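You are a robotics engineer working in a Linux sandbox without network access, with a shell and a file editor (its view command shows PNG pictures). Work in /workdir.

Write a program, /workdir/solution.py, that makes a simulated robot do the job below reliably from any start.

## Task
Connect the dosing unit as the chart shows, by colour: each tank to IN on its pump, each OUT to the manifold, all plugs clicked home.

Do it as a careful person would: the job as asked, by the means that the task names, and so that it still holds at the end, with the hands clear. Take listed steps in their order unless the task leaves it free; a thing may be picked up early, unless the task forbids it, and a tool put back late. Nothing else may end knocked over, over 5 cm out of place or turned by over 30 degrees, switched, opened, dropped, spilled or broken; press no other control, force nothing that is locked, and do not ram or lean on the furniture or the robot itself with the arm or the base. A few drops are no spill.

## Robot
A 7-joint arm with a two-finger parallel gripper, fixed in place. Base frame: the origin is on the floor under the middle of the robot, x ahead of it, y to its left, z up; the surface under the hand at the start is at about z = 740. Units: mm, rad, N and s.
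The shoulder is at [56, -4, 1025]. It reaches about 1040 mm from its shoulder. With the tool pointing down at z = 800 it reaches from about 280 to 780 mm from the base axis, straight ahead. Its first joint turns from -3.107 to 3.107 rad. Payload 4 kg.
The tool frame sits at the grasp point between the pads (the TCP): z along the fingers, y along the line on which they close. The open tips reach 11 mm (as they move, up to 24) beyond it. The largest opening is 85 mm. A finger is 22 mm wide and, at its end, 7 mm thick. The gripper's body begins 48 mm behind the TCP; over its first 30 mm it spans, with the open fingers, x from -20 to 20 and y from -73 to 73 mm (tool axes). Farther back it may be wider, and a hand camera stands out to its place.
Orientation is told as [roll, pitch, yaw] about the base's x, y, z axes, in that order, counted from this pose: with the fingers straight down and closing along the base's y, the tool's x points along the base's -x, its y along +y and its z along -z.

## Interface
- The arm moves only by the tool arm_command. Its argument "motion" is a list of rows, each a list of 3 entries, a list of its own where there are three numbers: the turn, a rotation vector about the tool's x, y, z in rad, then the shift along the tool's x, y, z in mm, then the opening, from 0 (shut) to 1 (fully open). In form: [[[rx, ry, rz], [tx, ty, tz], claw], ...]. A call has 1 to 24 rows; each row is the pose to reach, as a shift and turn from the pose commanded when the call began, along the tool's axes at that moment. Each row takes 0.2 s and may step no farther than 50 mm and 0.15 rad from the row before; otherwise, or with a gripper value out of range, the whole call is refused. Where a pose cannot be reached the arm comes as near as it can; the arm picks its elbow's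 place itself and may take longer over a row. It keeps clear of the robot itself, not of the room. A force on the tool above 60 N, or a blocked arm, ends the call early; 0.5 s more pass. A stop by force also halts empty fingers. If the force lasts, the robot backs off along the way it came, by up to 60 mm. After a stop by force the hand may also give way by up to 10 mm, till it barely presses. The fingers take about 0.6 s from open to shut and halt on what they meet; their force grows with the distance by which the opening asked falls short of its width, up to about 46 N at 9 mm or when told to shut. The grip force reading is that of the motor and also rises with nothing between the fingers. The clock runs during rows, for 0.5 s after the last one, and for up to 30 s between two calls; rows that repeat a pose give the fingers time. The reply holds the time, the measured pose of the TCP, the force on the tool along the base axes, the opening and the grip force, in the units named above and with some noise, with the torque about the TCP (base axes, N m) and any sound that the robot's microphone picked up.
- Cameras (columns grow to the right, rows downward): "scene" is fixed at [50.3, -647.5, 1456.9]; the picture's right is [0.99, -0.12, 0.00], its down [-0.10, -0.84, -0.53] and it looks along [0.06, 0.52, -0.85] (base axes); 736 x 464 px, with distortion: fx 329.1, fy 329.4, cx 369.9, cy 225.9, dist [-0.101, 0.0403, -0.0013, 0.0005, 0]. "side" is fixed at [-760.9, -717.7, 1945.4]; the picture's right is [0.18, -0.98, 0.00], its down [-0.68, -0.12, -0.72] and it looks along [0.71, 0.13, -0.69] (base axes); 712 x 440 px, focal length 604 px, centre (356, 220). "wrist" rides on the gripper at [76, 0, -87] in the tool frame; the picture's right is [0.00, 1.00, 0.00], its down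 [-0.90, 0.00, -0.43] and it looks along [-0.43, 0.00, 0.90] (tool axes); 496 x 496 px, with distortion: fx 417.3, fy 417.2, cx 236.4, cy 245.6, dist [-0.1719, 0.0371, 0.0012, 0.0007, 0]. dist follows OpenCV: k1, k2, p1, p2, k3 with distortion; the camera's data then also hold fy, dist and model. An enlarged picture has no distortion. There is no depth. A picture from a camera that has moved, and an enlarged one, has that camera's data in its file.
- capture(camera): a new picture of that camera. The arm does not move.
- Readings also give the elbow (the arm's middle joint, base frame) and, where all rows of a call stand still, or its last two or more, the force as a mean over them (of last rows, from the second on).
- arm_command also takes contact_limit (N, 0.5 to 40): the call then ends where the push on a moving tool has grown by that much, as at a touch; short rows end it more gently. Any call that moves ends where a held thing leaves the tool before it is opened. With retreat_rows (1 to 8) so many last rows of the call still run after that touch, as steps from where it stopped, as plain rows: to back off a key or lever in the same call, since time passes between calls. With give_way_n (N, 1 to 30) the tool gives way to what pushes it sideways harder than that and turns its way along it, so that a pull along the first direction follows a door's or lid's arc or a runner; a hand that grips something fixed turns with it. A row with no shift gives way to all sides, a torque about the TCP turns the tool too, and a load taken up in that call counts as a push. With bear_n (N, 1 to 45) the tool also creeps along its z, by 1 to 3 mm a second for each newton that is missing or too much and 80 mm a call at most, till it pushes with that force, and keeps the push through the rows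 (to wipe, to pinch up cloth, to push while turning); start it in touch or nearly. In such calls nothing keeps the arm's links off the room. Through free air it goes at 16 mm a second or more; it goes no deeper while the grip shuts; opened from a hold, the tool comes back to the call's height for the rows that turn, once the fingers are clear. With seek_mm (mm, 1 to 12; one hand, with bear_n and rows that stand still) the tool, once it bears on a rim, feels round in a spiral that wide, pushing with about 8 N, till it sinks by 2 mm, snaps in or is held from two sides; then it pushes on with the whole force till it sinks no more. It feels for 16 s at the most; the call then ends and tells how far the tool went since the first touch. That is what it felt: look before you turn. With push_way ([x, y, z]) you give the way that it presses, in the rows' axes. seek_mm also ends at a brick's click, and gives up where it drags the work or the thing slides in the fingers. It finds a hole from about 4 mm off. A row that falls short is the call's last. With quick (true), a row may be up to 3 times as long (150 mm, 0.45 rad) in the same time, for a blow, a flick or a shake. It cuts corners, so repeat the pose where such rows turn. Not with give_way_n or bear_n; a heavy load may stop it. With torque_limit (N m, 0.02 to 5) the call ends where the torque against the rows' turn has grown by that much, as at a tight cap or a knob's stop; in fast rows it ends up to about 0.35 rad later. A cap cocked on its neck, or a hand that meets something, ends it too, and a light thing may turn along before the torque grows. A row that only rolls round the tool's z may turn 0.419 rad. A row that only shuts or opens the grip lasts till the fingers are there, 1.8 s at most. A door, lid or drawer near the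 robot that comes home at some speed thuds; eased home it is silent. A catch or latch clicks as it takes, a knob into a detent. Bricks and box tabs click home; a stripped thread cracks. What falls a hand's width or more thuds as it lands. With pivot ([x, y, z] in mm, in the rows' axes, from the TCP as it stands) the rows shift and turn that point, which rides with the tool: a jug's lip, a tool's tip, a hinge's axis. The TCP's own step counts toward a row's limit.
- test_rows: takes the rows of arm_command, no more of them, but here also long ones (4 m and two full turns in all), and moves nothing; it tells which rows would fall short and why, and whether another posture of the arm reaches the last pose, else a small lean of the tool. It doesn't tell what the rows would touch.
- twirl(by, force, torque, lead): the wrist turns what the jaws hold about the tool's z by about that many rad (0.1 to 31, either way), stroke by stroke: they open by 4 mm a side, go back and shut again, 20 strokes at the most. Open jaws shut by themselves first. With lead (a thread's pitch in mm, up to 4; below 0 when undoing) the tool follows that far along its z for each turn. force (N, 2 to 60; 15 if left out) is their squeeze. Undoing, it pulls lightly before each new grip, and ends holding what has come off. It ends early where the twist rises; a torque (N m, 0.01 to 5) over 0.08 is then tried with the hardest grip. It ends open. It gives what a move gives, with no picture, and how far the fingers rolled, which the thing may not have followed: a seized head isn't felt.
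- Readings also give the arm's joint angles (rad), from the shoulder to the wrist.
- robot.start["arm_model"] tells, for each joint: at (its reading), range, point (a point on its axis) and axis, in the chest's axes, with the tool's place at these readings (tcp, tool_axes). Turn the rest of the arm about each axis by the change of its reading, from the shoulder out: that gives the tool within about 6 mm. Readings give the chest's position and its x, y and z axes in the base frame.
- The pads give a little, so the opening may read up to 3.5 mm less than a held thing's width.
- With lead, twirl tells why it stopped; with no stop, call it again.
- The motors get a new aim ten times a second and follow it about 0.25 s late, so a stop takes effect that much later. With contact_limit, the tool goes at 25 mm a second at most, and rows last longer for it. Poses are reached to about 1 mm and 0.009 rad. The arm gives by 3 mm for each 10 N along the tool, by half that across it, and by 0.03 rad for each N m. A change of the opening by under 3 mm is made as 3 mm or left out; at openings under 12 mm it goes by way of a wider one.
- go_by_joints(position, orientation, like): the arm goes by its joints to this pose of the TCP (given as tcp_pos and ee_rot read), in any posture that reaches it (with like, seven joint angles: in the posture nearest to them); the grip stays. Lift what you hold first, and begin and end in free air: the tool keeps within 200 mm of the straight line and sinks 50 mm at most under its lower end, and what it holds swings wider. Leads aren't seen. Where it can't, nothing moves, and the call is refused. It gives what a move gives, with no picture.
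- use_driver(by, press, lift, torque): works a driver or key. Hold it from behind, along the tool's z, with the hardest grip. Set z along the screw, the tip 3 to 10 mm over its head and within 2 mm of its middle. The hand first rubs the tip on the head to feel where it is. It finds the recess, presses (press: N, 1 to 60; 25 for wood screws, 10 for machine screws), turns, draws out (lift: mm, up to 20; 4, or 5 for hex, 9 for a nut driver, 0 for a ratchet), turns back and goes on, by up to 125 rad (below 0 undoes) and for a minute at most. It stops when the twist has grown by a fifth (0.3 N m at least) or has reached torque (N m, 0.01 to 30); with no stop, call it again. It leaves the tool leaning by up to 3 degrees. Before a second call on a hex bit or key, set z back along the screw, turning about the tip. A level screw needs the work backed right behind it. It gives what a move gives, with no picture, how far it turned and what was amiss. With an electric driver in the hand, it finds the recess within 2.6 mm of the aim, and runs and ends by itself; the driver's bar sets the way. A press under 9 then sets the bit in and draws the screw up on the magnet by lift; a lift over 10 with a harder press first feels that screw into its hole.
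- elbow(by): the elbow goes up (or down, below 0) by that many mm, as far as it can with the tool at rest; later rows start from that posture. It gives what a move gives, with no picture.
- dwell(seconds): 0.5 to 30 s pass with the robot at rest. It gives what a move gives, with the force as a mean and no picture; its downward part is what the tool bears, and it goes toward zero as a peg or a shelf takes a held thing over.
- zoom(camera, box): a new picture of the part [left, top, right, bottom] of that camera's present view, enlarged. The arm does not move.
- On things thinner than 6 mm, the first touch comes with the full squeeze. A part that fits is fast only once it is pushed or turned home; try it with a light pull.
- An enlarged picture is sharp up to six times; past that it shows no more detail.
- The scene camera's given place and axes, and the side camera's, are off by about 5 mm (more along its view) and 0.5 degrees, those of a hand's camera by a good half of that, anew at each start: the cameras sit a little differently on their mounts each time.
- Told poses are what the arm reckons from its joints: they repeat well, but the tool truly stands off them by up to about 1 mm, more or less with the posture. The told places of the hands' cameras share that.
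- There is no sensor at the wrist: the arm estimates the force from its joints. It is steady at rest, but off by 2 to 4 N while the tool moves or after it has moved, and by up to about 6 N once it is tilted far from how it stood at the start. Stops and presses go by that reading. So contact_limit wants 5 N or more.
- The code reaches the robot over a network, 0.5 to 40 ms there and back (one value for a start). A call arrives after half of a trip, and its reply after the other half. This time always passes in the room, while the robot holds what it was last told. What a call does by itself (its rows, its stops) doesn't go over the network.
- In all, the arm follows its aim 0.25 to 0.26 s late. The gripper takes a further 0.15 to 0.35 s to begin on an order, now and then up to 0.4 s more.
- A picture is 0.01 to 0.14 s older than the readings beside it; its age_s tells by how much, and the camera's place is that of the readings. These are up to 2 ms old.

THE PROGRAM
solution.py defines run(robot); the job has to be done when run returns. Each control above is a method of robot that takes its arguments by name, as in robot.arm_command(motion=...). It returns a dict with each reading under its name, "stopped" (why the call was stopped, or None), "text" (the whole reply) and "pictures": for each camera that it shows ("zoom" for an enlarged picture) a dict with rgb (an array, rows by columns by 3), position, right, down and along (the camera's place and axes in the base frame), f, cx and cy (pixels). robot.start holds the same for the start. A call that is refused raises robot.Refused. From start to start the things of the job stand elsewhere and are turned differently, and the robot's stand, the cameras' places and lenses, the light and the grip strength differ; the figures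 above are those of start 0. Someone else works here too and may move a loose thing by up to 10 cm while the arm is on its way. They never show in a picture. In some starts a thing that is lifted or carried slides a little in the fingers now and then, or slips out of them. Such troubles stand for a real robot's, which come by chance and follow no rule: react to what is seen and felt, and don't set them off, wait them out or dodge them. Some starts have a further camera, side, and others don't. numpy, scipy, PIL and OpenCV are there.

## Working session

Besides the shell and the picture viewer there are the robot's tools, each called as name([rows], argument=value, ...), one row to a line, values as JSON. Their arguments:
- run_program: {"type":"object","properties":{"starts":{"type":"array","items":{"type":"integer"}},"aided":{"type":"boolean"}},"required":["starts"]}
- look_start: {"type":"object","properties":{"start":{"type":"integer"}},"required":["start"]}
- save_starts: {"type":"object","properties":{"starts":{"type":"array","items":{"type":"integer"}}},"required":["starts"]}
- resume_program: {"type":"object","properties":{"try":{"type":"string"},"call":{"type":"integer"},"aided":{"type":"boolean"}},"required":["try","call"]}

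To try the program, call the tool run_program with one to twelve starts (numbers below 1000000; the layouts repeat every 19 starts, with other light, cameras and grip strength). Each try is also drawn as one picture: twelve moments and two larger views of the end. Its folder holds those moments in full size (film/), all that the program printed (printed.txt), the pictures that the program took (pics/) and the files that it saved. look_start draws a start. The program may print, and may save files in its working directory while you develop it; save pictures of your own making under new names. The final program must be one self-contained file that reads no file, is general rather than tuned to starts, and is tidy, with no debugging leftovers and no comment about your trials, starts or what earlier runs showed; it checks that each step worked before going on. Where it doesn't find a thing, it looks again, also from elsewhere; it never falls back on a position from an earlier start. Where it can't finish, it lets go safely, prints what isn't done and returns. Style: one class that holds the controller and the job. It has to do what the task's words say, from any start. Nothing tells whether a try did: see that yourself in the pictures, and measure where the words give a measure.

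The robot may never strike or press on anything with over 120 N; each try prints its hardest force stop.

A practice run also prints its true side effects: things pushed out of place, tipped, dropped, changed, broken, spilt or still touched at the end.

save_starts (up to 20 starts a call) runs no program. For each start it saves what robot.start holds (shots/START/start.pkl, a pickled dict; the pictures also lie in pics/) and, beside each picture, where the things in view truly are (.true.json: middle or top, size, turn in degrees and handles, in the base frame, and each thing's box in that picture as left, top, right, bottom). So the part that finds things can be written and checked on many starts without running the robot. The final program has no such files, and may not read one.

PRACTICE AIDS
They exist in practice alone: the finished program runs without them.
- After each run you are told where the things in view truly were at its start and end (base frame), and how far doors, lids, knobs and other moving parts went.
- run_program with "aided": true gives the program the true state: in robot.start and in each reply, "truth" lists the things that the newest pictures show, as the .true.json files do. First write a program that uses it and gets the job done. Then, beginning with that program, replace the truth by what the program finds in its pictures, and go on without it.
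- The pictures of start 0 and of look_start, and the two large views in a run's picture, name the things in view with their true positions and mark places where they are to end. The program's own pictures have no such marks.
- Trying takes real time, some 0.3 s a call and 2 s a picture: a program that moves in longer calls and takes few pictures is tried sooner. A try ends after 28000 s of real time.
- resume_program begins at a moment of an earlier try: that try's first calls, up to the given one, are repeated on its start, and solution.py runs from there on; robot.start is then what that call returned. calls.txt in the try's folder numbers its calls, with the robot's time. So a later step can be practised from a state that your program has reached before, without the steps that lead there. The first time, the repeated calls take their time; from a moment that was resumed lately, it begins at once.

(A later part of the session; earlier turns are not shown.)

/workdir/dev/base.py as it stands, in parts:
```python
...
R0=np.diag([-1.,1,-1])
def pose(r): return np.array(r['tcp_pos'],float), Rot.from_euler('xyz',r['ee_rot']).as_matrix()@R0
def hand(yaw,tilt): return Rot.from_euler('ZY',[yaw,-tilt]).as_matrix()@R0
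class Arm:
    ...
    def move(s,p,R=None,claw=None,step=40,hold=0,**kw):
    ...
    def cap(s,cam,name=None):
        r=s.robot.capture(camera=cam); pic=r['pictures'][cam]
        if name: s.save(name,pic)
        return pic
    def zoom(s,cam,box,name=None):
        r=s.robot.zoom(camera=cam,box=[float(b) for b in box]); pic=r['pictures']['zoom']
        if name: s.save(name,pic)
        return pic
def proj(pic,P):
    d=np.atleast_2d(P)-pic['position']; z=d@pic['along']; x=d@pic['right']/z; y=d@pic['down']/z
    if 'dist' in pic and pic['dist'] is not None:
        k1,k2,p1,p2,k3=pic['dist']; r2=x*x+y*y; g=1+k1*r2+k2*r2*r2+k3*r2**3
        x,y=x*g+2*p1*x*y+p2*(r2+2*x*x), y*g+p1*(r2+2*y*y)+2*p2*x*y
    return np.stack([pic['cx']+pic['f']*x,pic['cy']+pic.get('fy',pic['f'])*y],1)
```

```bash
cd /workdir; ls runs/002_start1 runs/002_start1/pics runs/002_start1/film; head -c 1500 runs/002_start1/printed.txt; cat runs/002_start1/calls.txt | head -8 | cut -c1-200
cat > dev/show.py <<'E'
import sys,pickle,numpy as np,cv2
def load(f):
    if f.endswith('.pkl'): return pickle.load(open(f,'rb'))[0]['rgb']
    return cv2.imread(f)[...,::-1]
def mont(ims,cols,out='dev/v.png',labels=None,scale=1):
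    if scale!=1: ims=[cv2.resize(i,None,fx=scale,fy=scale,interpolation=cv2.INTER_AREA if scale<1 else cv2.INTER_CUBIC) for i in ims]
    h=max(i.shape[0] for i in ims); w=max(i.shape[1] for i in ims); rows=(len(ims)+cols-1)//cols
    M=np.zeros((h*rows,w*cols,3),np.uint8)
    for j,i in enumerate(ims):
        i=np.ascontiguousarray(i).copy()
        if i.ndim==2: i=np.dstack([i]*3)
        if labels: cv2.putText(i,str(labels[j]),(5,18),0,0.55,(255,0,0),2)
        M[(j//cols)*h:(j//cols)*h+i.shape[0],(j%cols)*w:(j%cols)*w+i.shape[1]]=i
    cv2.imwrite(out,M[...,::-1])
if __name__=='__main__':
    cols=int(sys.argv[1]); scale=float(sys.argv[2]); fs=sys.argv[3:]
    mont([load(f) for f in fs],cols,labels=[f.split('/')[-1][:-4] for f in fs],scale=scale)
E
cd runs/002_start1; D=$(dirname $(find $PWD -name b0.pkl)); cd /workdir; python3 dev/show.py 4 0.9 $D/b?.pkl $D/b?z.pkl
```

```text
runs/002_start1:
a.pkl
az.pkl
b0.pkl
b0z.pkl
b1.pkl
b1z.pkl
b2.pkl
b2z.pkl
b3.pkl
b3z.pkl
c.pkl
calls.txt
cscene.pkl
cside.pkl
czscene.pkl
czside.pkl
dzscene.pkl
dzside.pkl
film
film.png
pics
printed.txt
solution.py

runs/002_start1/film:
00_0s.png
01_0s.png
02_6s.png
03_6s.png
04_13s.png
05_13s.png
06_13s.png
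07_13s.png
08_17s.png
09_17s.png
10_17s.png
11_17s.png

runs/002_start1/pics:
000_scene.json
000_scene.png
000_side.json
000_side.png
000_wrist.json
000_wrist.png
002_wrist.json
002_wrist.png
003_zoom.json
003_zoom.png
005_wrist.json
005_wrist.png
006_zoom.json
006_zoom.png
009_wrist.json
009_wrist.png
010_zoom.json
010_zoom.png
012_wrist.json
012_wrist.png
013_zoom.json
013_zoom.png
015_wrist.json
015_wrist.png
016_zoom.json
016_zoom.png
019_wrist.json
019_wrist.png
020_scene.json
020_scene.png
021_zoom.json
021_zoom.png
022_side.json
022_side.png
023_zoom.json
023_zoom.png
025_scene.json
025_scene.png
026_zoom.json
026_zoom.png
027_side.json
027_side.png
028_zoom.json
028_zoom.png
clock: 2.1
tcp_pos: [399.5, -0.3, 999.9]
ee_rot: [-0.002, 0.0, 0.0]
force: [1.8, -0.1, 0.4]
ft_torque: [-0.05, 0.17, -0.13]
grip_width: 85.0
grasp_force: 0.0
joint angles: [0.408, 0.129, 0.468, 1.89, -0.063, 1.136, -3.058]
elbow: [115.1, 17.0, 1442.0]
joints allow a turn about the tool's z of: [0.0, -6.283]
chest position: [0.0, -0.2, 1024.7]
chest axes: [[1.0, 0.0, 0.0], [0.0, 1.0, 0.0], [0.0, 0.0, 1.0]] [] 1.1543457508087158
1.654019832611084
{'position': array([ 323.4,    0. , 1087. ]), 'right': array([ 5.e-04,  1.e+00, -8.e-04]), 'down': array([ 0.9025, -0.    ,  0.4308]), 'along': array([ 0.4308, -0.001 , -0.9025]), 'f': 362.1, 'cx': 235.5, 'cy': 246.4, 'age_s': 0.042, 'rgb': (496, 496, 3)} 2.0187811851501465
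clock: 4.5
tcp_pos: [490.7, 250.8, 880.5]
ee_rot: [-0.001, -0.449, 0.004]
force: [0.0, -1.9, 0.1]
ft_torque: [0.09, -0.13, 0.02]
grip_width: 85.0
grasp_force: 0.1
joint angles: [1.475, 0.733, 1.194, 2.014, -0.949, 0.557, -2.911]
elbow: [97.1, 284.0, 1333.2]
joints allow a turn about the tool's z of: [0.349, -6.283]
chest position: [0.0, -0.2, 1024.7]
chest axes: [[1.0, 0.0, 0.0], [0.0, 1.0, 0.0], [0.0, 0.0, 1.0]] 3.400510549545288
{'position': array([384.1, 250.7, 925.8]), 'right': array([-0.0024,  1.    , -0.0023]), 'down': array([0.6274, 0.0032, 0.7787]), 'along': array([ 7.787e-01,  4.000e-04, -6.273e-01]), 'f': 665.9, 'cx': 227.9, 'cy': 244.2, 'age_s': 0.038, 'rgb': (496, 496, 3)}
clock: 6.3
tcp_pos: [488.7, 59.0, 879.9]
ee_rot: [0.005, -0.447, -0.006]
force: [11 2.1 s arm_command
2 2.1 s capture
3 2.1 s zoom
4 4.5 s arm_command
5 4.5 s capture
6 4.6 s zoom
7 6.3 s arm_command
8 6.3 s capture
```

View /workdir/dev/v.png

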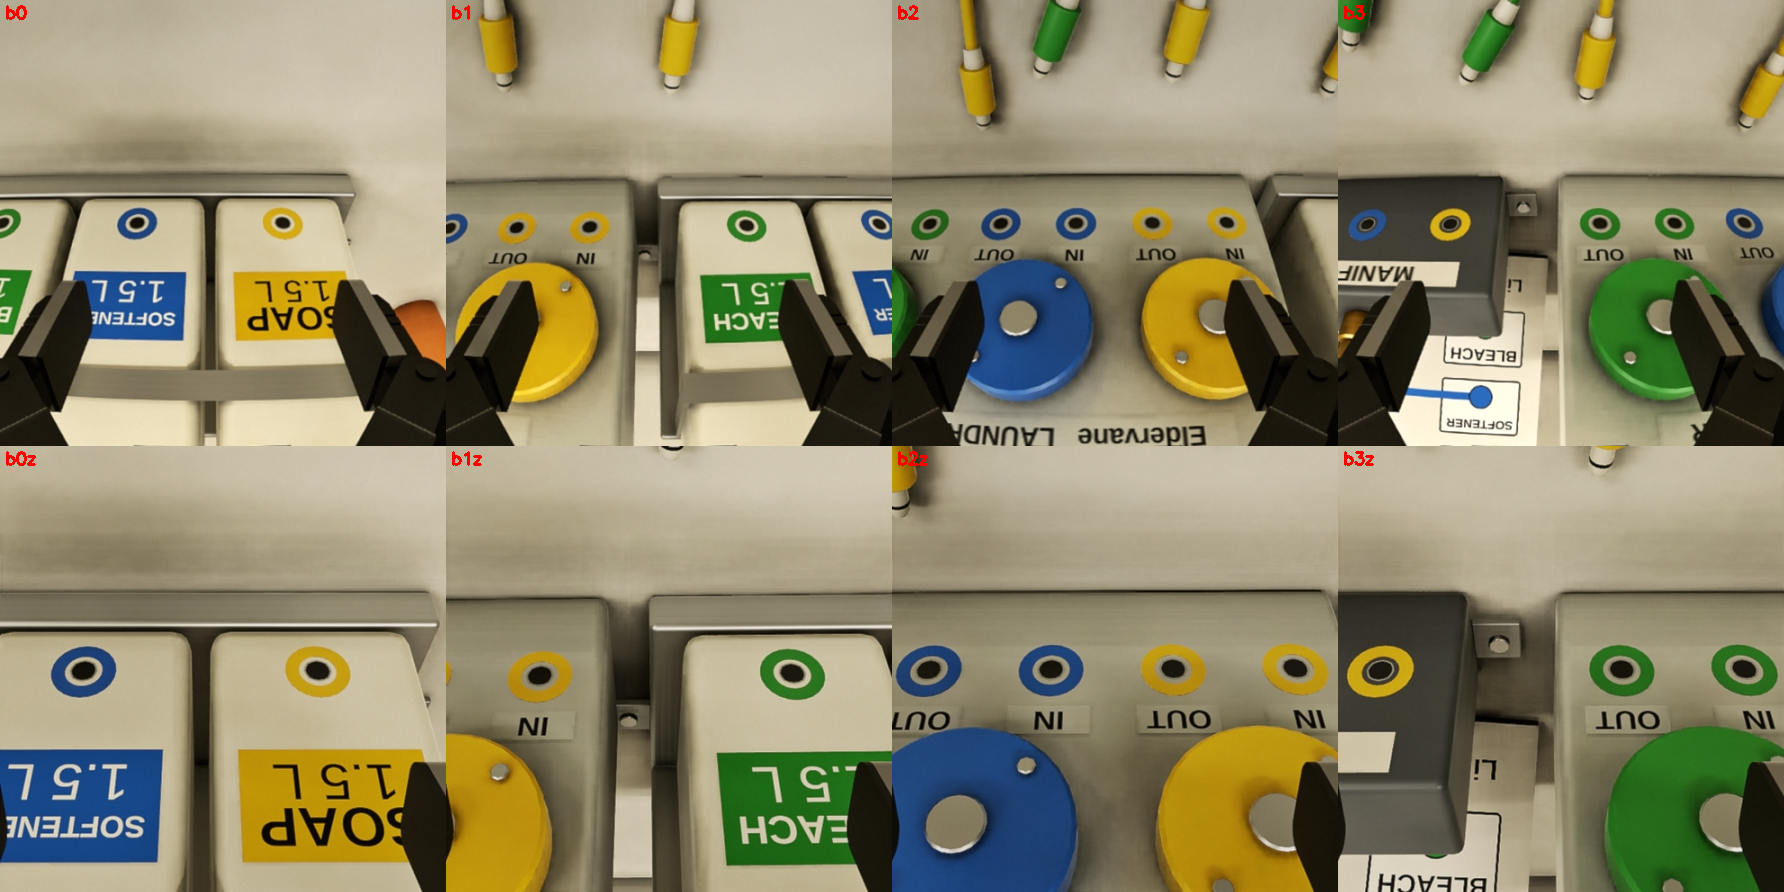

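```bash
cd /workdir; D=runs/002_start1; python3 dev/show.py 3 1 $D/czscene.pkl $D/czside.pkl $D/c.pkl $D/dzscene.pkl $D/dzside.pkl $D/a.pkl
```

```text
(no output)
```

View /workdir/dev/v.png

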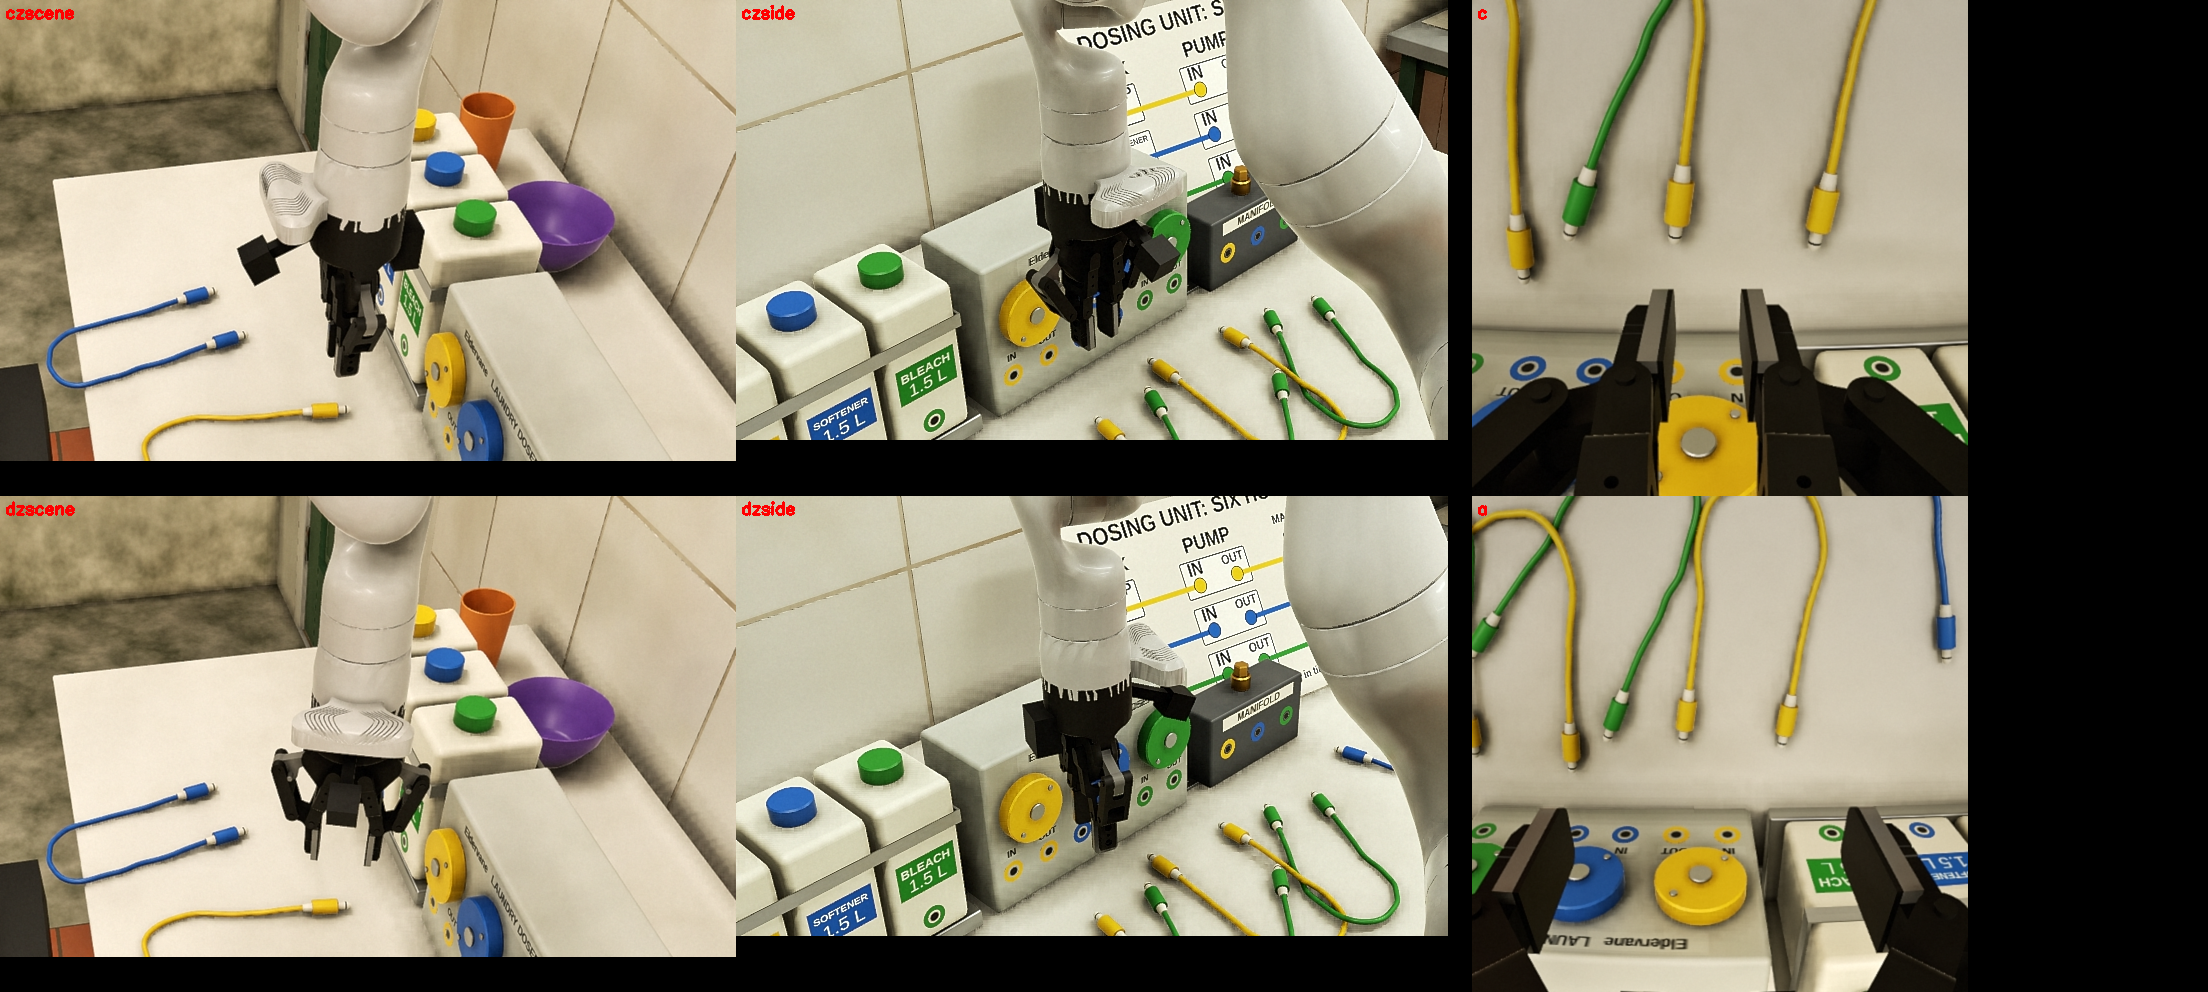

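```bash
cd /workdir; cat > dev/meas.py <<'E'
import sys; sys.path.insert(0,'dev')
from base import *
from show import mont
def ray(pic,uv):
    uv=np.atleast_2d(np.array(uv,float))
    K=np.array([[pic['f'],0,pic['cx']],[0,pic.get('fy',pic['f']),pic['cy']],[0,0,1]])
    n=cv2.undistortPointsIter(uv[:,None],K,np.array(pic.get('dist',np.zeros(5)),float),None,None,(3,30,1e-6))[:,0]
    d=n[:,:1]*pic['right']+n[:,1:]*pic['down']+pic['along']
    return d/np.linalg.norm(d,axis=1)[:,None]
def masks(rgb):
    h=cv2.cvtColor(rgb,cv2.COLOR_RGB2HSV); H,S,V=h[...,0].astype(int)*2,h[...,1],h[...,2]
    return {'y':(H>35)&(H<65)&(S>140)&(V>60),'g':(H>85)&(H<160)&(S>90)&(V>30),'b':(H>190)&(H<240)&(S>90)&(V>40)}
def rings(pic):
    out=[]
    for c,m in masks(pic['rgb']).items():
        cs,hi=cv2.findContours(m.astype(np.uint8),cv2.RETR_CCOMP,cv2.CHAIN_APPROX_NONE)
        for k,h in zip(cs,hi[0] if hi is not None else []):
            if h[3]>=0 and len(k)>12:
                o=cs[h[3]]; ra=cv2.contourArea(k)/cv2.contourArea(o)
                if 0.2<ra<0.6:
                    e=cv2.fitEllipse(o); out.append((c,e,cv2.fitEllipse(k)))
    return out
if __name__=='__main__':
  D='runs/002_start1/'
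  obs=[]
  for n in ['a','az','b0','b1','b2','b3','b0z','b1z','b2z','b3z','c']:
    pic=pickle.load(open(D+n+'.pkl','rb'))[0]
    for c,e,e2 in rings(pic):
        d=ray(pic,e[0])[0]; t=(785-pic['position'][2])/d[2]
        obs.append((c,pic['position']+t*d,pic['position'],d,n,max(e[1])/pic['f']*t*(d@pic['along']),max(e2[1])/pic['f']*t*(d@pic['along'])))
  used=set()
  for i,o in enumerate(sorted(obs,key=lambda o:-o[1][1])):
    if id(o) in used: continue
    g=[q for q in obs if q[0]==o[0] and abs(q[1][1]-o[1][1])<15]
    for q in g: used.add(id(q))
    A=sum(np.eye(3)-np.outer(q[3],q[3]) for q in g); b=sum((np.eye(3)-np.outer(q[3],q[3]))@q[2] for q in g)
    print(o[0],np.round(np.linalg.lstsq(A,b,rcond=1e-3)[0],1) if len({q[4].rstrip('z') for q in g})>1 else None,[(q[4],np.round(q[1][:2],1).tolist()) for q in g],np.round(g[-1][5:],1))
  pic=pickle.load(open(D+'c.pkl','rb'))[0]
  # ortho of plug
  P=np.array([[458+dx,-20+dy,748] for dx in np.arange(-45,45,0.125) for dy in np.arange(-20,20,0.125)])
  uv=proj(pic,P).reshape(720,320,2).astype(np.float32)
  im=cv2.remap(pic['rgb'],uv[...,0],uv[...,1],cv2.INTER_CUBIC).transpose(1,0,2).copy()
  for x in range(0,720,40): cv2.line(im,(x,0),(x,20 if x!=360 else 60),(255,0,0))
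  mont([im],1)
E
python3 dev/meas.py
```

```text
y None [('b0', [561.3, 292.9]), ('b0z', [562.0, 293.3])] [24.5 14.7]
b [566.2 203.5 781.5] [('b0', [561.8, 204.6]), ('b1', [561.0, 199.6]), ('b0z', [562.5, 204.6])] [24.3 15. ]
g [557.9 111.2 787.8] [('a', [560.1, 112.5]), ('az', [560.2, 112.4]), ('b1', [561.9, 112.6]), ('b1z', [562.4, 112.8]), ('c', [559.4, 111.5])] [23.3 14.3]
y [562.9  16.2 784. ] [('a', [560.8, 16.3]), ('az', [560.5, 16.2]), ('b1', [562.7, 16.8]), ('b2', [561.9, 14.9]), ('b1z', [563.0, 16.7]), ('b2z', [562.2, 15.2])] [25.4 15. ]
y [562.8 -30.5 784.1] [('a', [561.1, -30.1]), ('az', [560.9, -30.1]), ('b1', [562.9, -29.6]), ('b2', [562.3, -31.2]), ('b2z', [562.5, -31.0])] [24.5 14.4]
b [560.1 -76.8 786.6] [('a', [561.0, -76.5]), ('az', [561.1, -76.8]), ('b2', [562.5, -77.5]), ('b2z', [562.7, -77.4])] [24.  14.8]
b [ 564.6 -124.8  782.6] [('b2', [562.6, -124.0]), ('b3', [561.2, -127.4]), ('b2z', [562.9, -124.0]), ('c', [560.3, -122.5])] [22.6 14.9]
g [ 564.7 -171.9  782.9] [('b2', [563.0, -170.6]), ('b3', [561.5, -173.3]), ('b3z', [561.8, -173.0])] [25.5 14.9]
g [ 564.4 -218.7  782.3] [('a', [561.6, -216.1]), ('az', [561.6, -216.4]), ('b3', [561.9, -219.4]), ('b3z', [562.1, -219.2])] [24.5 14.4]
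y None [('b3', [562.4, -310.7]), ('b3z', [562.7, -310.7])] [26.2 13.8]
b None [('b3', [562.7, -365.1])] [24.2 13.4]
```

View /workdir/dev/v.png

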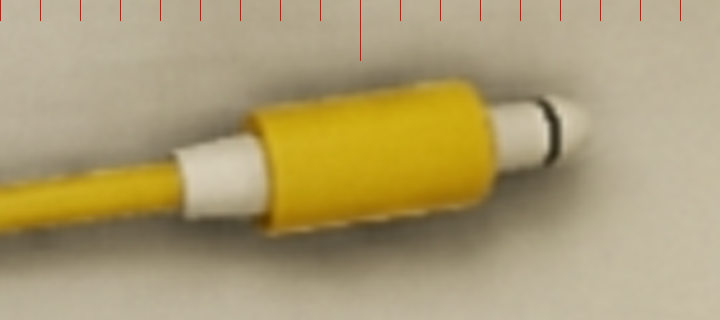

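```bash
cd /workdir
cat dev/base.py > solution.py; cat >> solution.py <<'E'
def run(robot):
    a=Arm(robot)
    T0=time.time()
    def rep(n):
        r=a.r; print(n,r['clock'],r['tcp_pos'],r['ee_rot'],'F',r['force'],'T',r['ft_torque'],r['grip_width'],r['grasp_force'],r['joint angles'],r['stopped'],[ (k,r[k]) for k in r if 'sound' in k or 'heard' in k], round(time.time()-T0))
    def look(n,P=None):
        P=pose(a.r)[0] if P is None else P
        pic=a.cap('wrist',n+'w')
        pic=robot.start['pictures']['scene']
        u,v=proj(pic,P+[0,0,20])[0]; h=pic['f']*130/np.linalg.norm(pic['position']-P)
        a.zoom('scene',[u-h*1.5,v-h,u+h*1.5,v+h],n+'s')
    th=np.radians(30)
    def tcp(c,yaw):
        d=np.array([np.cos(yaw),np.sin(yaw),0]); R=hand(yaw,th)
        corner=np.array(c)-12*d+[0,0,-6.5]
        return corner-R@[11,0,24],R
    for i,(c,yaw,sy) in enumerate([((458,-20,748),-8,16),((463,70,748),-7,293.3)]):
        yaw=np.radians(yaw); c=np.array(c,float)+2*np.array([np.cos(yaw),np.sin(yaw),0])
        if i==1:
            a.move([440,50,900],hand(0,0)); r=robot.capture(camera='wrist')
            t=min([t for t in r['truth'] if t['name']=='yellow hose plug'],key=lambda t:np.linalg.norm(np.array(t['centre'])-c)); print(t)
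            yaw=np.radians(t['yaw']+90); c=np.array(t['centre'],float)+2*np.array([np.cos(yaw),np.sin(yaw),0])
        p,R=tcp(c,yaw)
        a.move(p+[0,0,60],R,claw=0.4); rep('above')
        a.r=robot.dwell(seconds=1); rep('dwell')
        a.move(p+[0,0,10],R); rep('near')
        a.move(p+[0,0,-5],R,contact_limit=6,step=3); rep('touch')
        a.move(p,R); rep('at')
        a.r=robot.arm_command(motion=[[[0,0,0],[0,0,0],0]]*2); a.claw=0; rep('shut'); look(f'{i}shut')
        a.move(p+[0,0,45],R); rep('lift'); look(f'{i}lift')
        p,R=tcp([562-14,sy,785],0)
        a.move(p+[-24,0,0],R); rep('pre'); a.move(p+[-24,0,0],R); rep('pre'); look(f'{i}pre')
        a.zoom('wrist',[156,190,316,350],f'{i}prez')
        for x in [-16,-13,-10,-7,-4,-2,0,2]:
            q=pose(a.r)[0]
            a.r=robot.arm_command(motion=[[[0,0,0],(R.T@[3 if x>-16 else 8,0,0]).tolist(),0]]*3); rep(f'in{x}'); print(a.r['text'][-200:] if 'click' in a.r['text'] else '')
            if a.r['force'][0]<-40: break
        look(f'{i}in')
        a.r=robot.arm_command(motion=[[[0,0,0],[0,0,0],0.4]]*2); a.claw=0.4; rep('open')
        a.move(pose(a.r)[0]+[-30,0,70]); rep('away'); look(f'{i}away',p)
    a.move([400,100,1000],hand(0,0),claw=1); a.cap('wrist','end')
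E
```

```text
(no output)
```

run_program(starts=[1], aided=true)

```text
start 1: the program ran to its end; ended at 55 s after 64 calls; force stops 0; side effects: none; picture: runs/003_start1/film.png
truly, at the start (base frame, mm): blue hose middle [252.0, 224.0, 744.0]; blue hose plug middle [361.0, 294.0, 748.0], turned -78.0 degrees; blue hose plug middle [381.0, 206.0, 748.0], turned -77.0 degrees; yellow hose middle [340.0, 40.0, 744.0]; yellow hose plug middle [463.0, 70.0, 748.0], turned -97.0 degrees; yellow hose plug middle [458.0, -20.0, 748.0], turned -98.0 degrees; green hose middle [319.0, -72.0, 744.0]; green hose plug middle [457.0, -83.0, 748.0], turned -114.0 degrees; green hose plug middle [382.0, -195.0, 748.0], turned -133.0 degrees; yellow hose middle [360.0, -162.0, 747.0]; yellow hose plug middle [489.0, -128.0, 748.0], turned -95.0 degrees; yellow hose plug middle [473.0, -226.0, 749.0], turned -97.0 degrees; green hose middle [343.0, -252.0, 745.0]; green hose plug middle [463.0, -280.0, 748.0], turned -124.0 degrees; green hose plug middle [438.0, -340.0, 748.0], turned -115.0 degrees; blue hose middle [366.0, -522.0, 744.0]
truly, at the end (base frame, mm): blue hose middle [252.0, 224.0, 744.0]; blue hose plug middle [361.0, 294.0, 748.0], turned -78.0 degrees; blue hose plug middle [381.0, 206.0, 748.0], turned -77.0 degrees; yellow hose middle [441.0, 157.0, 767.0]; yellow hose plug middle [543.0, 294.0, 785.0], turned -88.0 degrees; yellow hose plug middle [542.0, 18.0, 784.0], turned -92.0 degrees; green hose middle [319.0, -72.0, 744.0]; green hose plug middle [457.0, -83.0, 748.0], turned -114.0 degrees; green hose plug middle [382.0, -195.0, 748.0], turned -133.0 degrees; yellow hose middle [360.0, -162.0, 747.0]; yellow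 hose plug middle [489.0, -128.0, 748.0], turned -95.0 degrees; yellow hose plug middle [473.0, -226.0, 749.0], turned -97.0 degrees; green hose middle [343.0, -252.0, 745.0]; green hose plug middle [463.0, -280.0, 748.0], turned -124.0 degrees; green hose plug middle [438.0, -340.0, 748.0], turned -115.0 degrees; blue hose middle [366.0, -522.0, 744.0]
 -0.17, -0.05] 33.9 0.1 [-0.485, 1.319, -1.328, 2.323, -1.047, -1.304, -1.812] None [] 40
shut 36.9 [499.9, 117.6, 767.1] [0.004, -0.527, 0.15] F [0.6, 0.7, -1.7] T [-0.24, -0.22, -0.07] 16.1 60.7 [-0.48, 1.319, -1.326, 2.321, -1.049, -1.311, -1.822] None [] 41
lift 38.1 [499.1, 116.9, 813.5] [-0.003, -0.52, 0.162] F [0.9, 0.6, -2.3] T [-0.09, -0.26, -0.09] 16.1 60.6 [-0.513, 1.204, -1.431, 2.302, -1.216, -1.278, -1.742] None [] 45
pre 39.8 [509.8, 293.6, 804.3] [-0.002, -0.522, 0.002] F [2.1, -2.7, -1.9] T [0.01, -0.11, 0.45] 16.1 59.9 [0.051, 1.251, -1.351, 1.932, -1.312, -1.464, -2.014] None [] 49
pre 40.5 [509.7, 293.1, 804.8] [0.002, -0.522, 0.0] F [1.2, -0.4, -2.1] T [-0.18, -0.21, 0.08] 16.1 60.7 [0.049, 1.251, -1.351, 1.936, -1.312, -1.464, -2.018] None [] 51
in-16 41.7 [517.6, 292.4, 805.0] [0.0, -0.522, -0.002] F [-0.9, 0.8, -1.2] T [-0.28, -0.26, -0.09] 15.7 60.5 [0.042, 1.251, -1.347, 1.916, -1.311, -1.452, -1.993] None [] 54

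in-13 42.9 [520.8, 292.7, 805.0] [0.0, -0.522, 0.0] F [0.3, -0.2, -1.0] T [-0.14, -0.21, -0.1] 15.7 60.5 [0.04, 1.251, -1.346, 1.908, -1.311, -1.449, -1.984] None [] 55

in-10 44.0 [523.3, 293.0, 804.8] [0.002, -0.522, 0.0] F [-0.2, -0.8, -2.3] T [-0.11, -0.24, -0.06] 15.7 60.3 [0.038, 1.251, -1.344, 1.901, -1.311, -1.443, -1.976] None [] 57

in-7 45.1 [525.3, 293.9, 804.6] [0.004, -0.518, 0.002] F [-3.1, 1.0, -2.0] T [-0.15, -0.27, -0.02] 15.7 60.6 [0.035, 1.253, -1.344, 1.895, -1.311, -1.436, -1.965] None [] 59

in-4 46.2 [526.0, 294.0, 804.9] [0.002, -0.515, 0.002] F [-5.1, 0.3, -2.5] T [-0.17, -0.22, -0.04] 15.7 60.2 [0.035, 1.251, -1.344, 1.887, -1.318, -1.435, -1.957] None [] 60

in-2 47.4 [529.6, 294.2, 804.6] [0.002, -0.517, 0.004] F [-5.6, 0.1, -1.6] T [-0.15, -0.22, 0.01] 15.7 60.5 [0.031, 1.253, -1.342, 1.881, -1.314, -1.429, -1.95] None [] 61

in0 48.5 [530.1, 294.1, 804.5] [0.0, -0.513, 0.005] F [-10.0, -0.9, -0.7] T [-0.17, -0.21, 0.03] 15.7 60.7 [0.031, 1.251, -1.342, 1.876, -1.319, -1.428, -1.941] None [] 62

in2 49.6 [531.0, 294.0, 804.8] [0.0, -0.509, 0.005] F [-13.4, -1.4, 0.3] T [-0.15, -0.06, 0.13] 15.7 60.5 [0.03, 1.251, -1.342, 1.871, -1.323, -1.424, -1.934] None [] 64

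open 51.6 [530.9, 294.0, 804.9] [0.0, -0.509, 0.007] F [0.7, -0.3, -2.4] T [-0.17, -0.21, 0.1] 34.3 0.1 [0.03, 1.25, -1.34, 1.873, -1.325, -1.421, -1.934] None [] 67
away 52.7 [507.2, 293.7, 874.8] [-0.002, -0.527, 0.0] F [2.4, -1.5, -1.9] T [0.12, 0.07, -0.12] 34.3 0.0 [0.03, 1.122, -1.447, 1.894, -1.463, -1.494, -1.929] None [] 68
```

```bash
cd /workdir; D=runs/003_start1; head -24 $D/printed.txt | grep -v '^$' | cut -c1-210; python3 dev/show.py 3 0.8 $D/0lifts.pkl $D/0ins.pkl $D/1aways.pkl $D/0prew.pkl $D/0prez.pkl $D/end.pkl
```

```text
above 2.9 [444.6, -18.4, 827.8] [0.0, -0.52, -0.142] F [0.7, -1.2, -0.5] T [0.06, -0.17, -0.03] 34.3 0.0 [-0.105, 0.447, -0.147, 2.527, -0.391, -0.372, -2.89] None [] 2
dwell 4.4 [445.7, -18.8, 827.7] [0.0, -0.52, -0.142] F [0.6, -0.4, -0.6] T [-0.13, -0.13, -0.14] 34.3 0.1 [-0.108, 0.447, -0.148, 2.524, -0.387, -0.368, -2.89] None [] 3
near 9.1 [447.4, -18.0, 778.4] [0.002, -0.52, -0.142] F [1.1, -0.6, 0.4] T [-0.17, 0.1, 0.12] 34.3 0.1 [-0.794, 1.431, -1.496, 2.527, -1.094, -1.578, -1.906] None [] 5
touch 10.3 [447.4, -18.0, 772.6] [0.0, -0.52, -0.142] F [1.7, 0.9, -0.4] T [-0.18, -0.04, -0.02] 34.3 0.1 [-0.789, 1.466, -1.496, 2.529, -1.075, -1.607, -1.901] None [] 6
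at 11.1 [447.5, -18.0, 768.1] [0.0, -0.52, -0.133] F [0.5, 1.1, 0.2] T [-0.18, -0.13, -0.01] 34.3 0.1 [-0.792, 1.494, -1.496, 2.531, -1.058, -1.625, -1.881] None [] 7
shut 12.6 [447.4, -18.4, 768.0] [0.0, -0.52, -0.133] F [1.0, 1.5, 0.0] T [-0.24, -0.02, -0.02] 16.1 60.7 [-0.794, 1.494, -1.496, 2.531, -1.058, -1.623, -1.881] None [] 8
lift 13.6 [443.9, -17.9, 812.8] [-0.007, -0.527, -0.134] F [-0.1, 0.5, -3.0] T [-0.19, -0.3, 0.02] 16.1 60.8 [-0.812, 1.265, -1.534, 2.527, -1.211, -1.47, -1.922] None [] 12
pre 14.6 [510.4, 16.1, 804.9] [0.005, -0.523, -0.009] F [0.3, 0.0, -1.5] T [-0.12, -0.27, -0.09] 16.1 60.6 [-0.775, 1.321, -1.503, 2.325, -1.173, -1.36, -1.649] None [] 14
pre 15.3 [508.8, 15.9, 804.8] [-0.003, -0.524, 0.005] F [0.9, 0.2, -0.4] T [-0.2, -0.13, -0.04] 16.1 60.6 [-0.773, 1.318, -1.501, 2.328, -1.173, -1.36, -1.646] None [] 16
in-16 16.6 [517.3, 15.4, 804.9] [-0.003, -0.524, 0.005] F [-0.3, -0.5, -0.9] T [-0.22, -0.22, 0.04] 16.1 60.6 [-0.773, 1.318, -1.496, 2.302, -1.175, -1.347, -1.623] None [] 19
in-13 17.7 [519.3, 15.5, 805.0] [-0.003, -0.524, 0.005] F [-1.4, -0.6, -0.8] T [-0.22, -0.18, 0.1] 16.1 60.4 [-0.773, 1.318, -1.494, 2.297, -1.175, -1.344, -1.616] None [] 21
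in-10 18.8 [522.9, 15.7, 804.7] [-0.003, -0.524, 0.005] F [-1.7, -1.0, -2.1] T [-0.18, -0.3, 0.15] 16.1 60.2 [-0.771, 1.318, -1.492, 2.285, -1.176, -1.339, -1.609] None [] 23
in-7 19.9 [525.0, 16.5, 804.6] [-0.002, -0.522, 0.009] F [-2.3, 2.0, -1.8] T [-0.24, -0.16, 0.12] 16.1 60.9 [-0.771, 1.319, -1.492, 2.278, -1.178, -1.33, -1.595] None [] 24
in-4 21.1 [526.0, 16.6, 804.9] [-0.003, -0.518, 0.009] F [-6.7, 0.3, -0.4] T [-0.22, -0.19, 0.11] 16.1 61.1 [-0.77, 1.318, -1.491, 2.271, -1.183, -1.33, -1.593] None [] 25
in-2 22.2 [526.8, 16.5, 805.1] [-0.003, -0.515, 0.009] F [-11.3, 1.5, 1.9] T [-0.37, -0.11, 0.03] 16.1 60.9 [-0.77, 1.316, -1.491, 2.264, -1.19, -1.325, -1.585] None [] 27
in0 23.3 [530.6, 16.6, 804.6] [-0.002, -0.517, 0.009] F [-9.9, 1.9, 1.7] T [-0.29, -0.1, -0.05] 16.1 61.0 [-0.77, 1.316, -1.487, 2.253, -1.19, -1.319, -1.578] None [] 28
in2 24.5 [531.1, 16.5, 804.5] [-0.003, -0.511, 0.011] F [-14.6, 1.1, 2.2] T [-0.2, -0.12, -0.01] 16.1 60.8 [-0.77, 1.325, -1.497, 2.248, -1.196, -1.328, -1.564] None [] 30
```

View /workdir/dev/v.png

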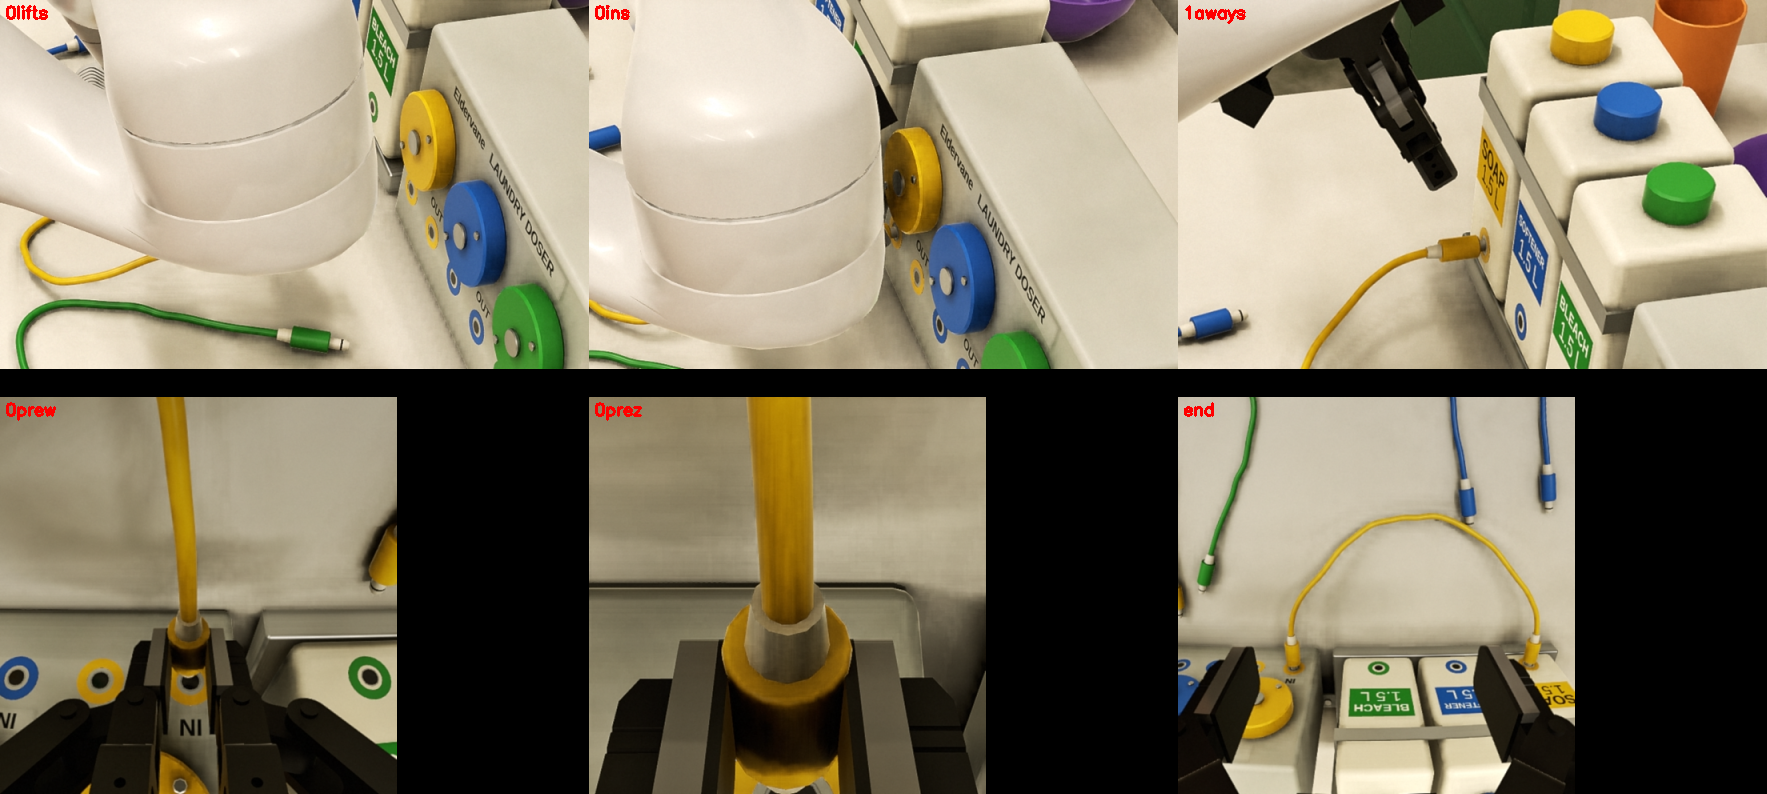

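```bash
cd /workdir; cat > dev/kin.py <<'E'
import sys; sys.path.insert(0,'dev')
from base import *
class Kin:
    def __init__(s,start):
        m=start['arm_model']; C=np.array(start['chest axes']).T; c=np.array(start['chest position'])
        s.at=np.array(m['at']); s.lo,s.hi=np.array(m['range']).T
        s.pt=np.array(m['point'])@C.T+c; s.ax=np.array(m['axis'])@C.T; s.ax/=np.linalg.norm(s.ax,axis=1)[:,None]
        s.tcp=C@m['tcp']+c; s.R=C@np.array(m['tool_axes']).T
    def fk(s,q):
        R=np.eye(3); t=np.zeros(3); P=[];A=[]
        for i in range(7):
            P.append(R@s.pt[i]+t); A.append(R@s.ax[i])
            r=cv2.Rodrigues(s.ax[i]*(q[i]-s.at[i]))[0]
            t=t+R@(s.pt[i]-r@s.pt[i]); R=R@r
        return R@s.tcp+t,R@s.R,np.array(P),np.array(A)
if __name__=='__main__':
    np.set_printoptions(precision=3,suppress=True,linewidth=150)
    for n in [0,1,7]:
        st=pickle.load(open(f'shots/{n}/start.pkl','rb')); k=Kin(st)
        p,R,P,A=k.fk(np.zeros(7)); print(p,R,P,A,sep='\n') if n<2 else print(P)
        p,R,P,A=k.fk([-0.77, 1.325, -1.497, 2.248, -1.196, -1.328, -1.564]); print(p,Rot.from_matrix(R@R0.T).as_euler('xyz'),P[3])
E
python3 dev/kin.py
cat > dev/head.py <<'E'
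import sys; sys.path.insert(0,'dev')
from base import *
from show import mont
D='runs/002_start1/'
def face(pic,x,y0,y1):
    Y,Z=np.meshgrid(np.arange(y1,y0,-.25),np.arange(950,735,-.25))
    uv=proj(pic,np.stack([np.full(Y.size,x),Y.ravel(),Z.ravel()],1)).reshape(*Y.shape,2).astype(np.float32)
    return cv2.remap(pic['rgb'],uv[...,0],uv[...,1],cv2.INTER_CUBIC)
ims=[]
for n,x in [('b2',562),('b2',544),('a',544),('b0',562)]:
    pic=pickle.load(open(D+n+'.pkl','rb'))[0]
    im=face(pic,x,-150,50) if n!='b0' else face(pic,x,150,350)
    for z in range(740,950,10): cv2.line(im,(0,(950-z)*4),(20+20*(z%50==0),(950-z)*4),(255,0,0))
    ims.append(im)
mont(ims,4,scale=0.5)
from meas import *
obs=[]
for n in ['a','az','b1','b2','b3','b3z','b2z','c']:
    pic=pickle.load(open(D+n+'.pkl','rb'))[0]
    for c,m in masks(pic['rgb']).items():
        cs,hi=cv2.findContours(m.astype(np.uint8),cv2.RETR_CCOMP,cv2.CHAIN_APPROX_NONE)
        for k,h in zip(cs,hi[0] if hi is not None else []):
            if h[3]>=0 and len(k)>30 and cv2.contourArea(k)/cv2.contourArea(cs[h[3]])<0.2:
                e=cv2.fitEllipse(k); d=ray(pic,e[0])[0]
                print(n,c,[np.round(pic['position']+d*(x-pic['position'][0])/d[0],1)[1:].tolist() for x in (535,540,545)])
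E
python3 dev/head.py
```

```text
[  60.184    1.184 2069.51 ]
[[-1. -0.  0.]
 [ 0. -1. -0.]
 [ 0. -0.  1.]]
[[  59.9     -0.112  896.5  ]
 [  59.96    -5.488 1024.9  ]
 [  59.944  -11.845 1235.3  ]
 [  59.95    -5.503 1445.677]
 [  59.965    0.828 1654.069]
 [  60.02     1.019 1760.009]
 [  60.103    1.17  1927.41 ]]
[[ 0.  0.  1.]
 [ 0.  1.  0.]
 [ 0. -0. -1.]
 [ 0.  1. -0.]
 [-0.  0. -1.]
 [ 0.  1.  0.]
 [-0.  0. -1.]]
[530.919  16.306 804.397] [-0.002 -0.511  0.01 ] [ 343.929 -291.35  1133.428]
[  60.024    1.1   2069.247]
[[-1. -0.  0.]
 [ 0. -1.  0.]
 [ 0.  0.  1.]]
[[  60.      -0.2    896.3  ]
 [  59.961   -5.601 1024.7  ]
 [  59.99   -11.958 1235.034]
 [  60.04    -5.551 1445.421]
 [  60.064    0.767 1653.812]
 [  60.059    0.925 1759.747]
 [  60.03     1.15  1927.147]]
[[ 0.  0.  1.]
 [ 0.  1.  0.]
 [-0. -0. -1.]
 [-0.  1.  0.]
 [-0.  0. -1.]
 [ 0.  1.  0.]
 [-0. -0. -1.]]
[530.92   16.345 804.113] [-0.002 -0.511  0.01 ] [ 343.974 -291.275 1133.219]
[[  60.1     -0.1    896.4  ]
 [  60.142   -5.476 1024.8  ]
 [  60.13   -11.892 1235.167]
 [  60.125   -5.442 1445.514]
 [  60.116    0.877 1653.974]
 [  60.023    1.03  1759.851]
 [  59.951    1.219 1927.351]]
[531.024  16.244 804.183] [-0.002 -0.511  0.01 ] [ 344.071 -291.244 1133.427]
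a y [[-6.5, 862.8], [-6.7, 857.5], [-6.8, 852.2]]
a g [[81.1, 872.7], [83.0, 867.7], [85.0, 862.6]]
a g [[89.6, 872.6], [91.7, 867.6], [93.8, 862.5]]
a g [[88.9, 857.8], [91.0, 852.4], [93.1, 847.0]]
a b [[170.5, 872.2], [174.5, 867.1], [178.5, 862.1]]
a b [[180.9, 857.9], [185.2, 852.5], [189.4, 847.1]]
a b [[194.9, 857.1], [199.5, 851.6], [204.1, 846.2]]
az y [[-6.5, 862.8], [-6.7, 857.5], [-6.8, 852.2]]
az g [[89.6, 872.8], [91.7, 867.8], [93.8, 862.7]]
az g [[81.1, 872.8], [83.0, 867.7], [84.9, 862.6]]
az g [[87.5, 857.3], [89.6, 851.9], [91.6, 846.5]]
az b [[194.8, 857.2], [199.4, 851.8], [204.0, 846.4]]
az b [[180.8, 858.2], [185.1, 852.8], [189.4, 847.4]]
b1 y [[15.7, 841.1], [14.3, 838.3], [12.8, 835.5]]
b1 g [[86.3, 858.9], [87.2, 856.7], [88.1, 854.5]]
b1 g [[94.3, 858.8], [95.4, 856.6], [96.6, 854.4]]
b1 g [[102.3, 857.9], [103.7, 855.7], [105.1, 853.5]]
b1 g [[91.9, 844.9], [93.0, 842.3], [94.0, 839.7]]
b1 g [[105.3, 845.5], [106.8, 842.9], [108.3, 840.3]]
b2 y [[-28.5, 875.9], [-27.5, 874.3], [-26.5, 872.7]]
b2 b [[-97.8, 858.6], [-99.0, 856.4], [-100.3, 854.2]]
b2 b [[-80.2, 840.9], [-80.9, 838.1], [-81.6, 835.4]]
b3 g [[-216.7, 876.0], [-215.6, 874.3], [-214.6, 872.6]]
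b2z b [[-97.7, 858.7], [-98.9, 856.5], [-100.2, 854.3]]
b2z b [[-80.1, 841.0], [-80.8, 838.3], [-81.5, 835.5]]
c y [[-6.5, 859.6], [-6.7, 855.7], [-6.9, 851.7]]
```

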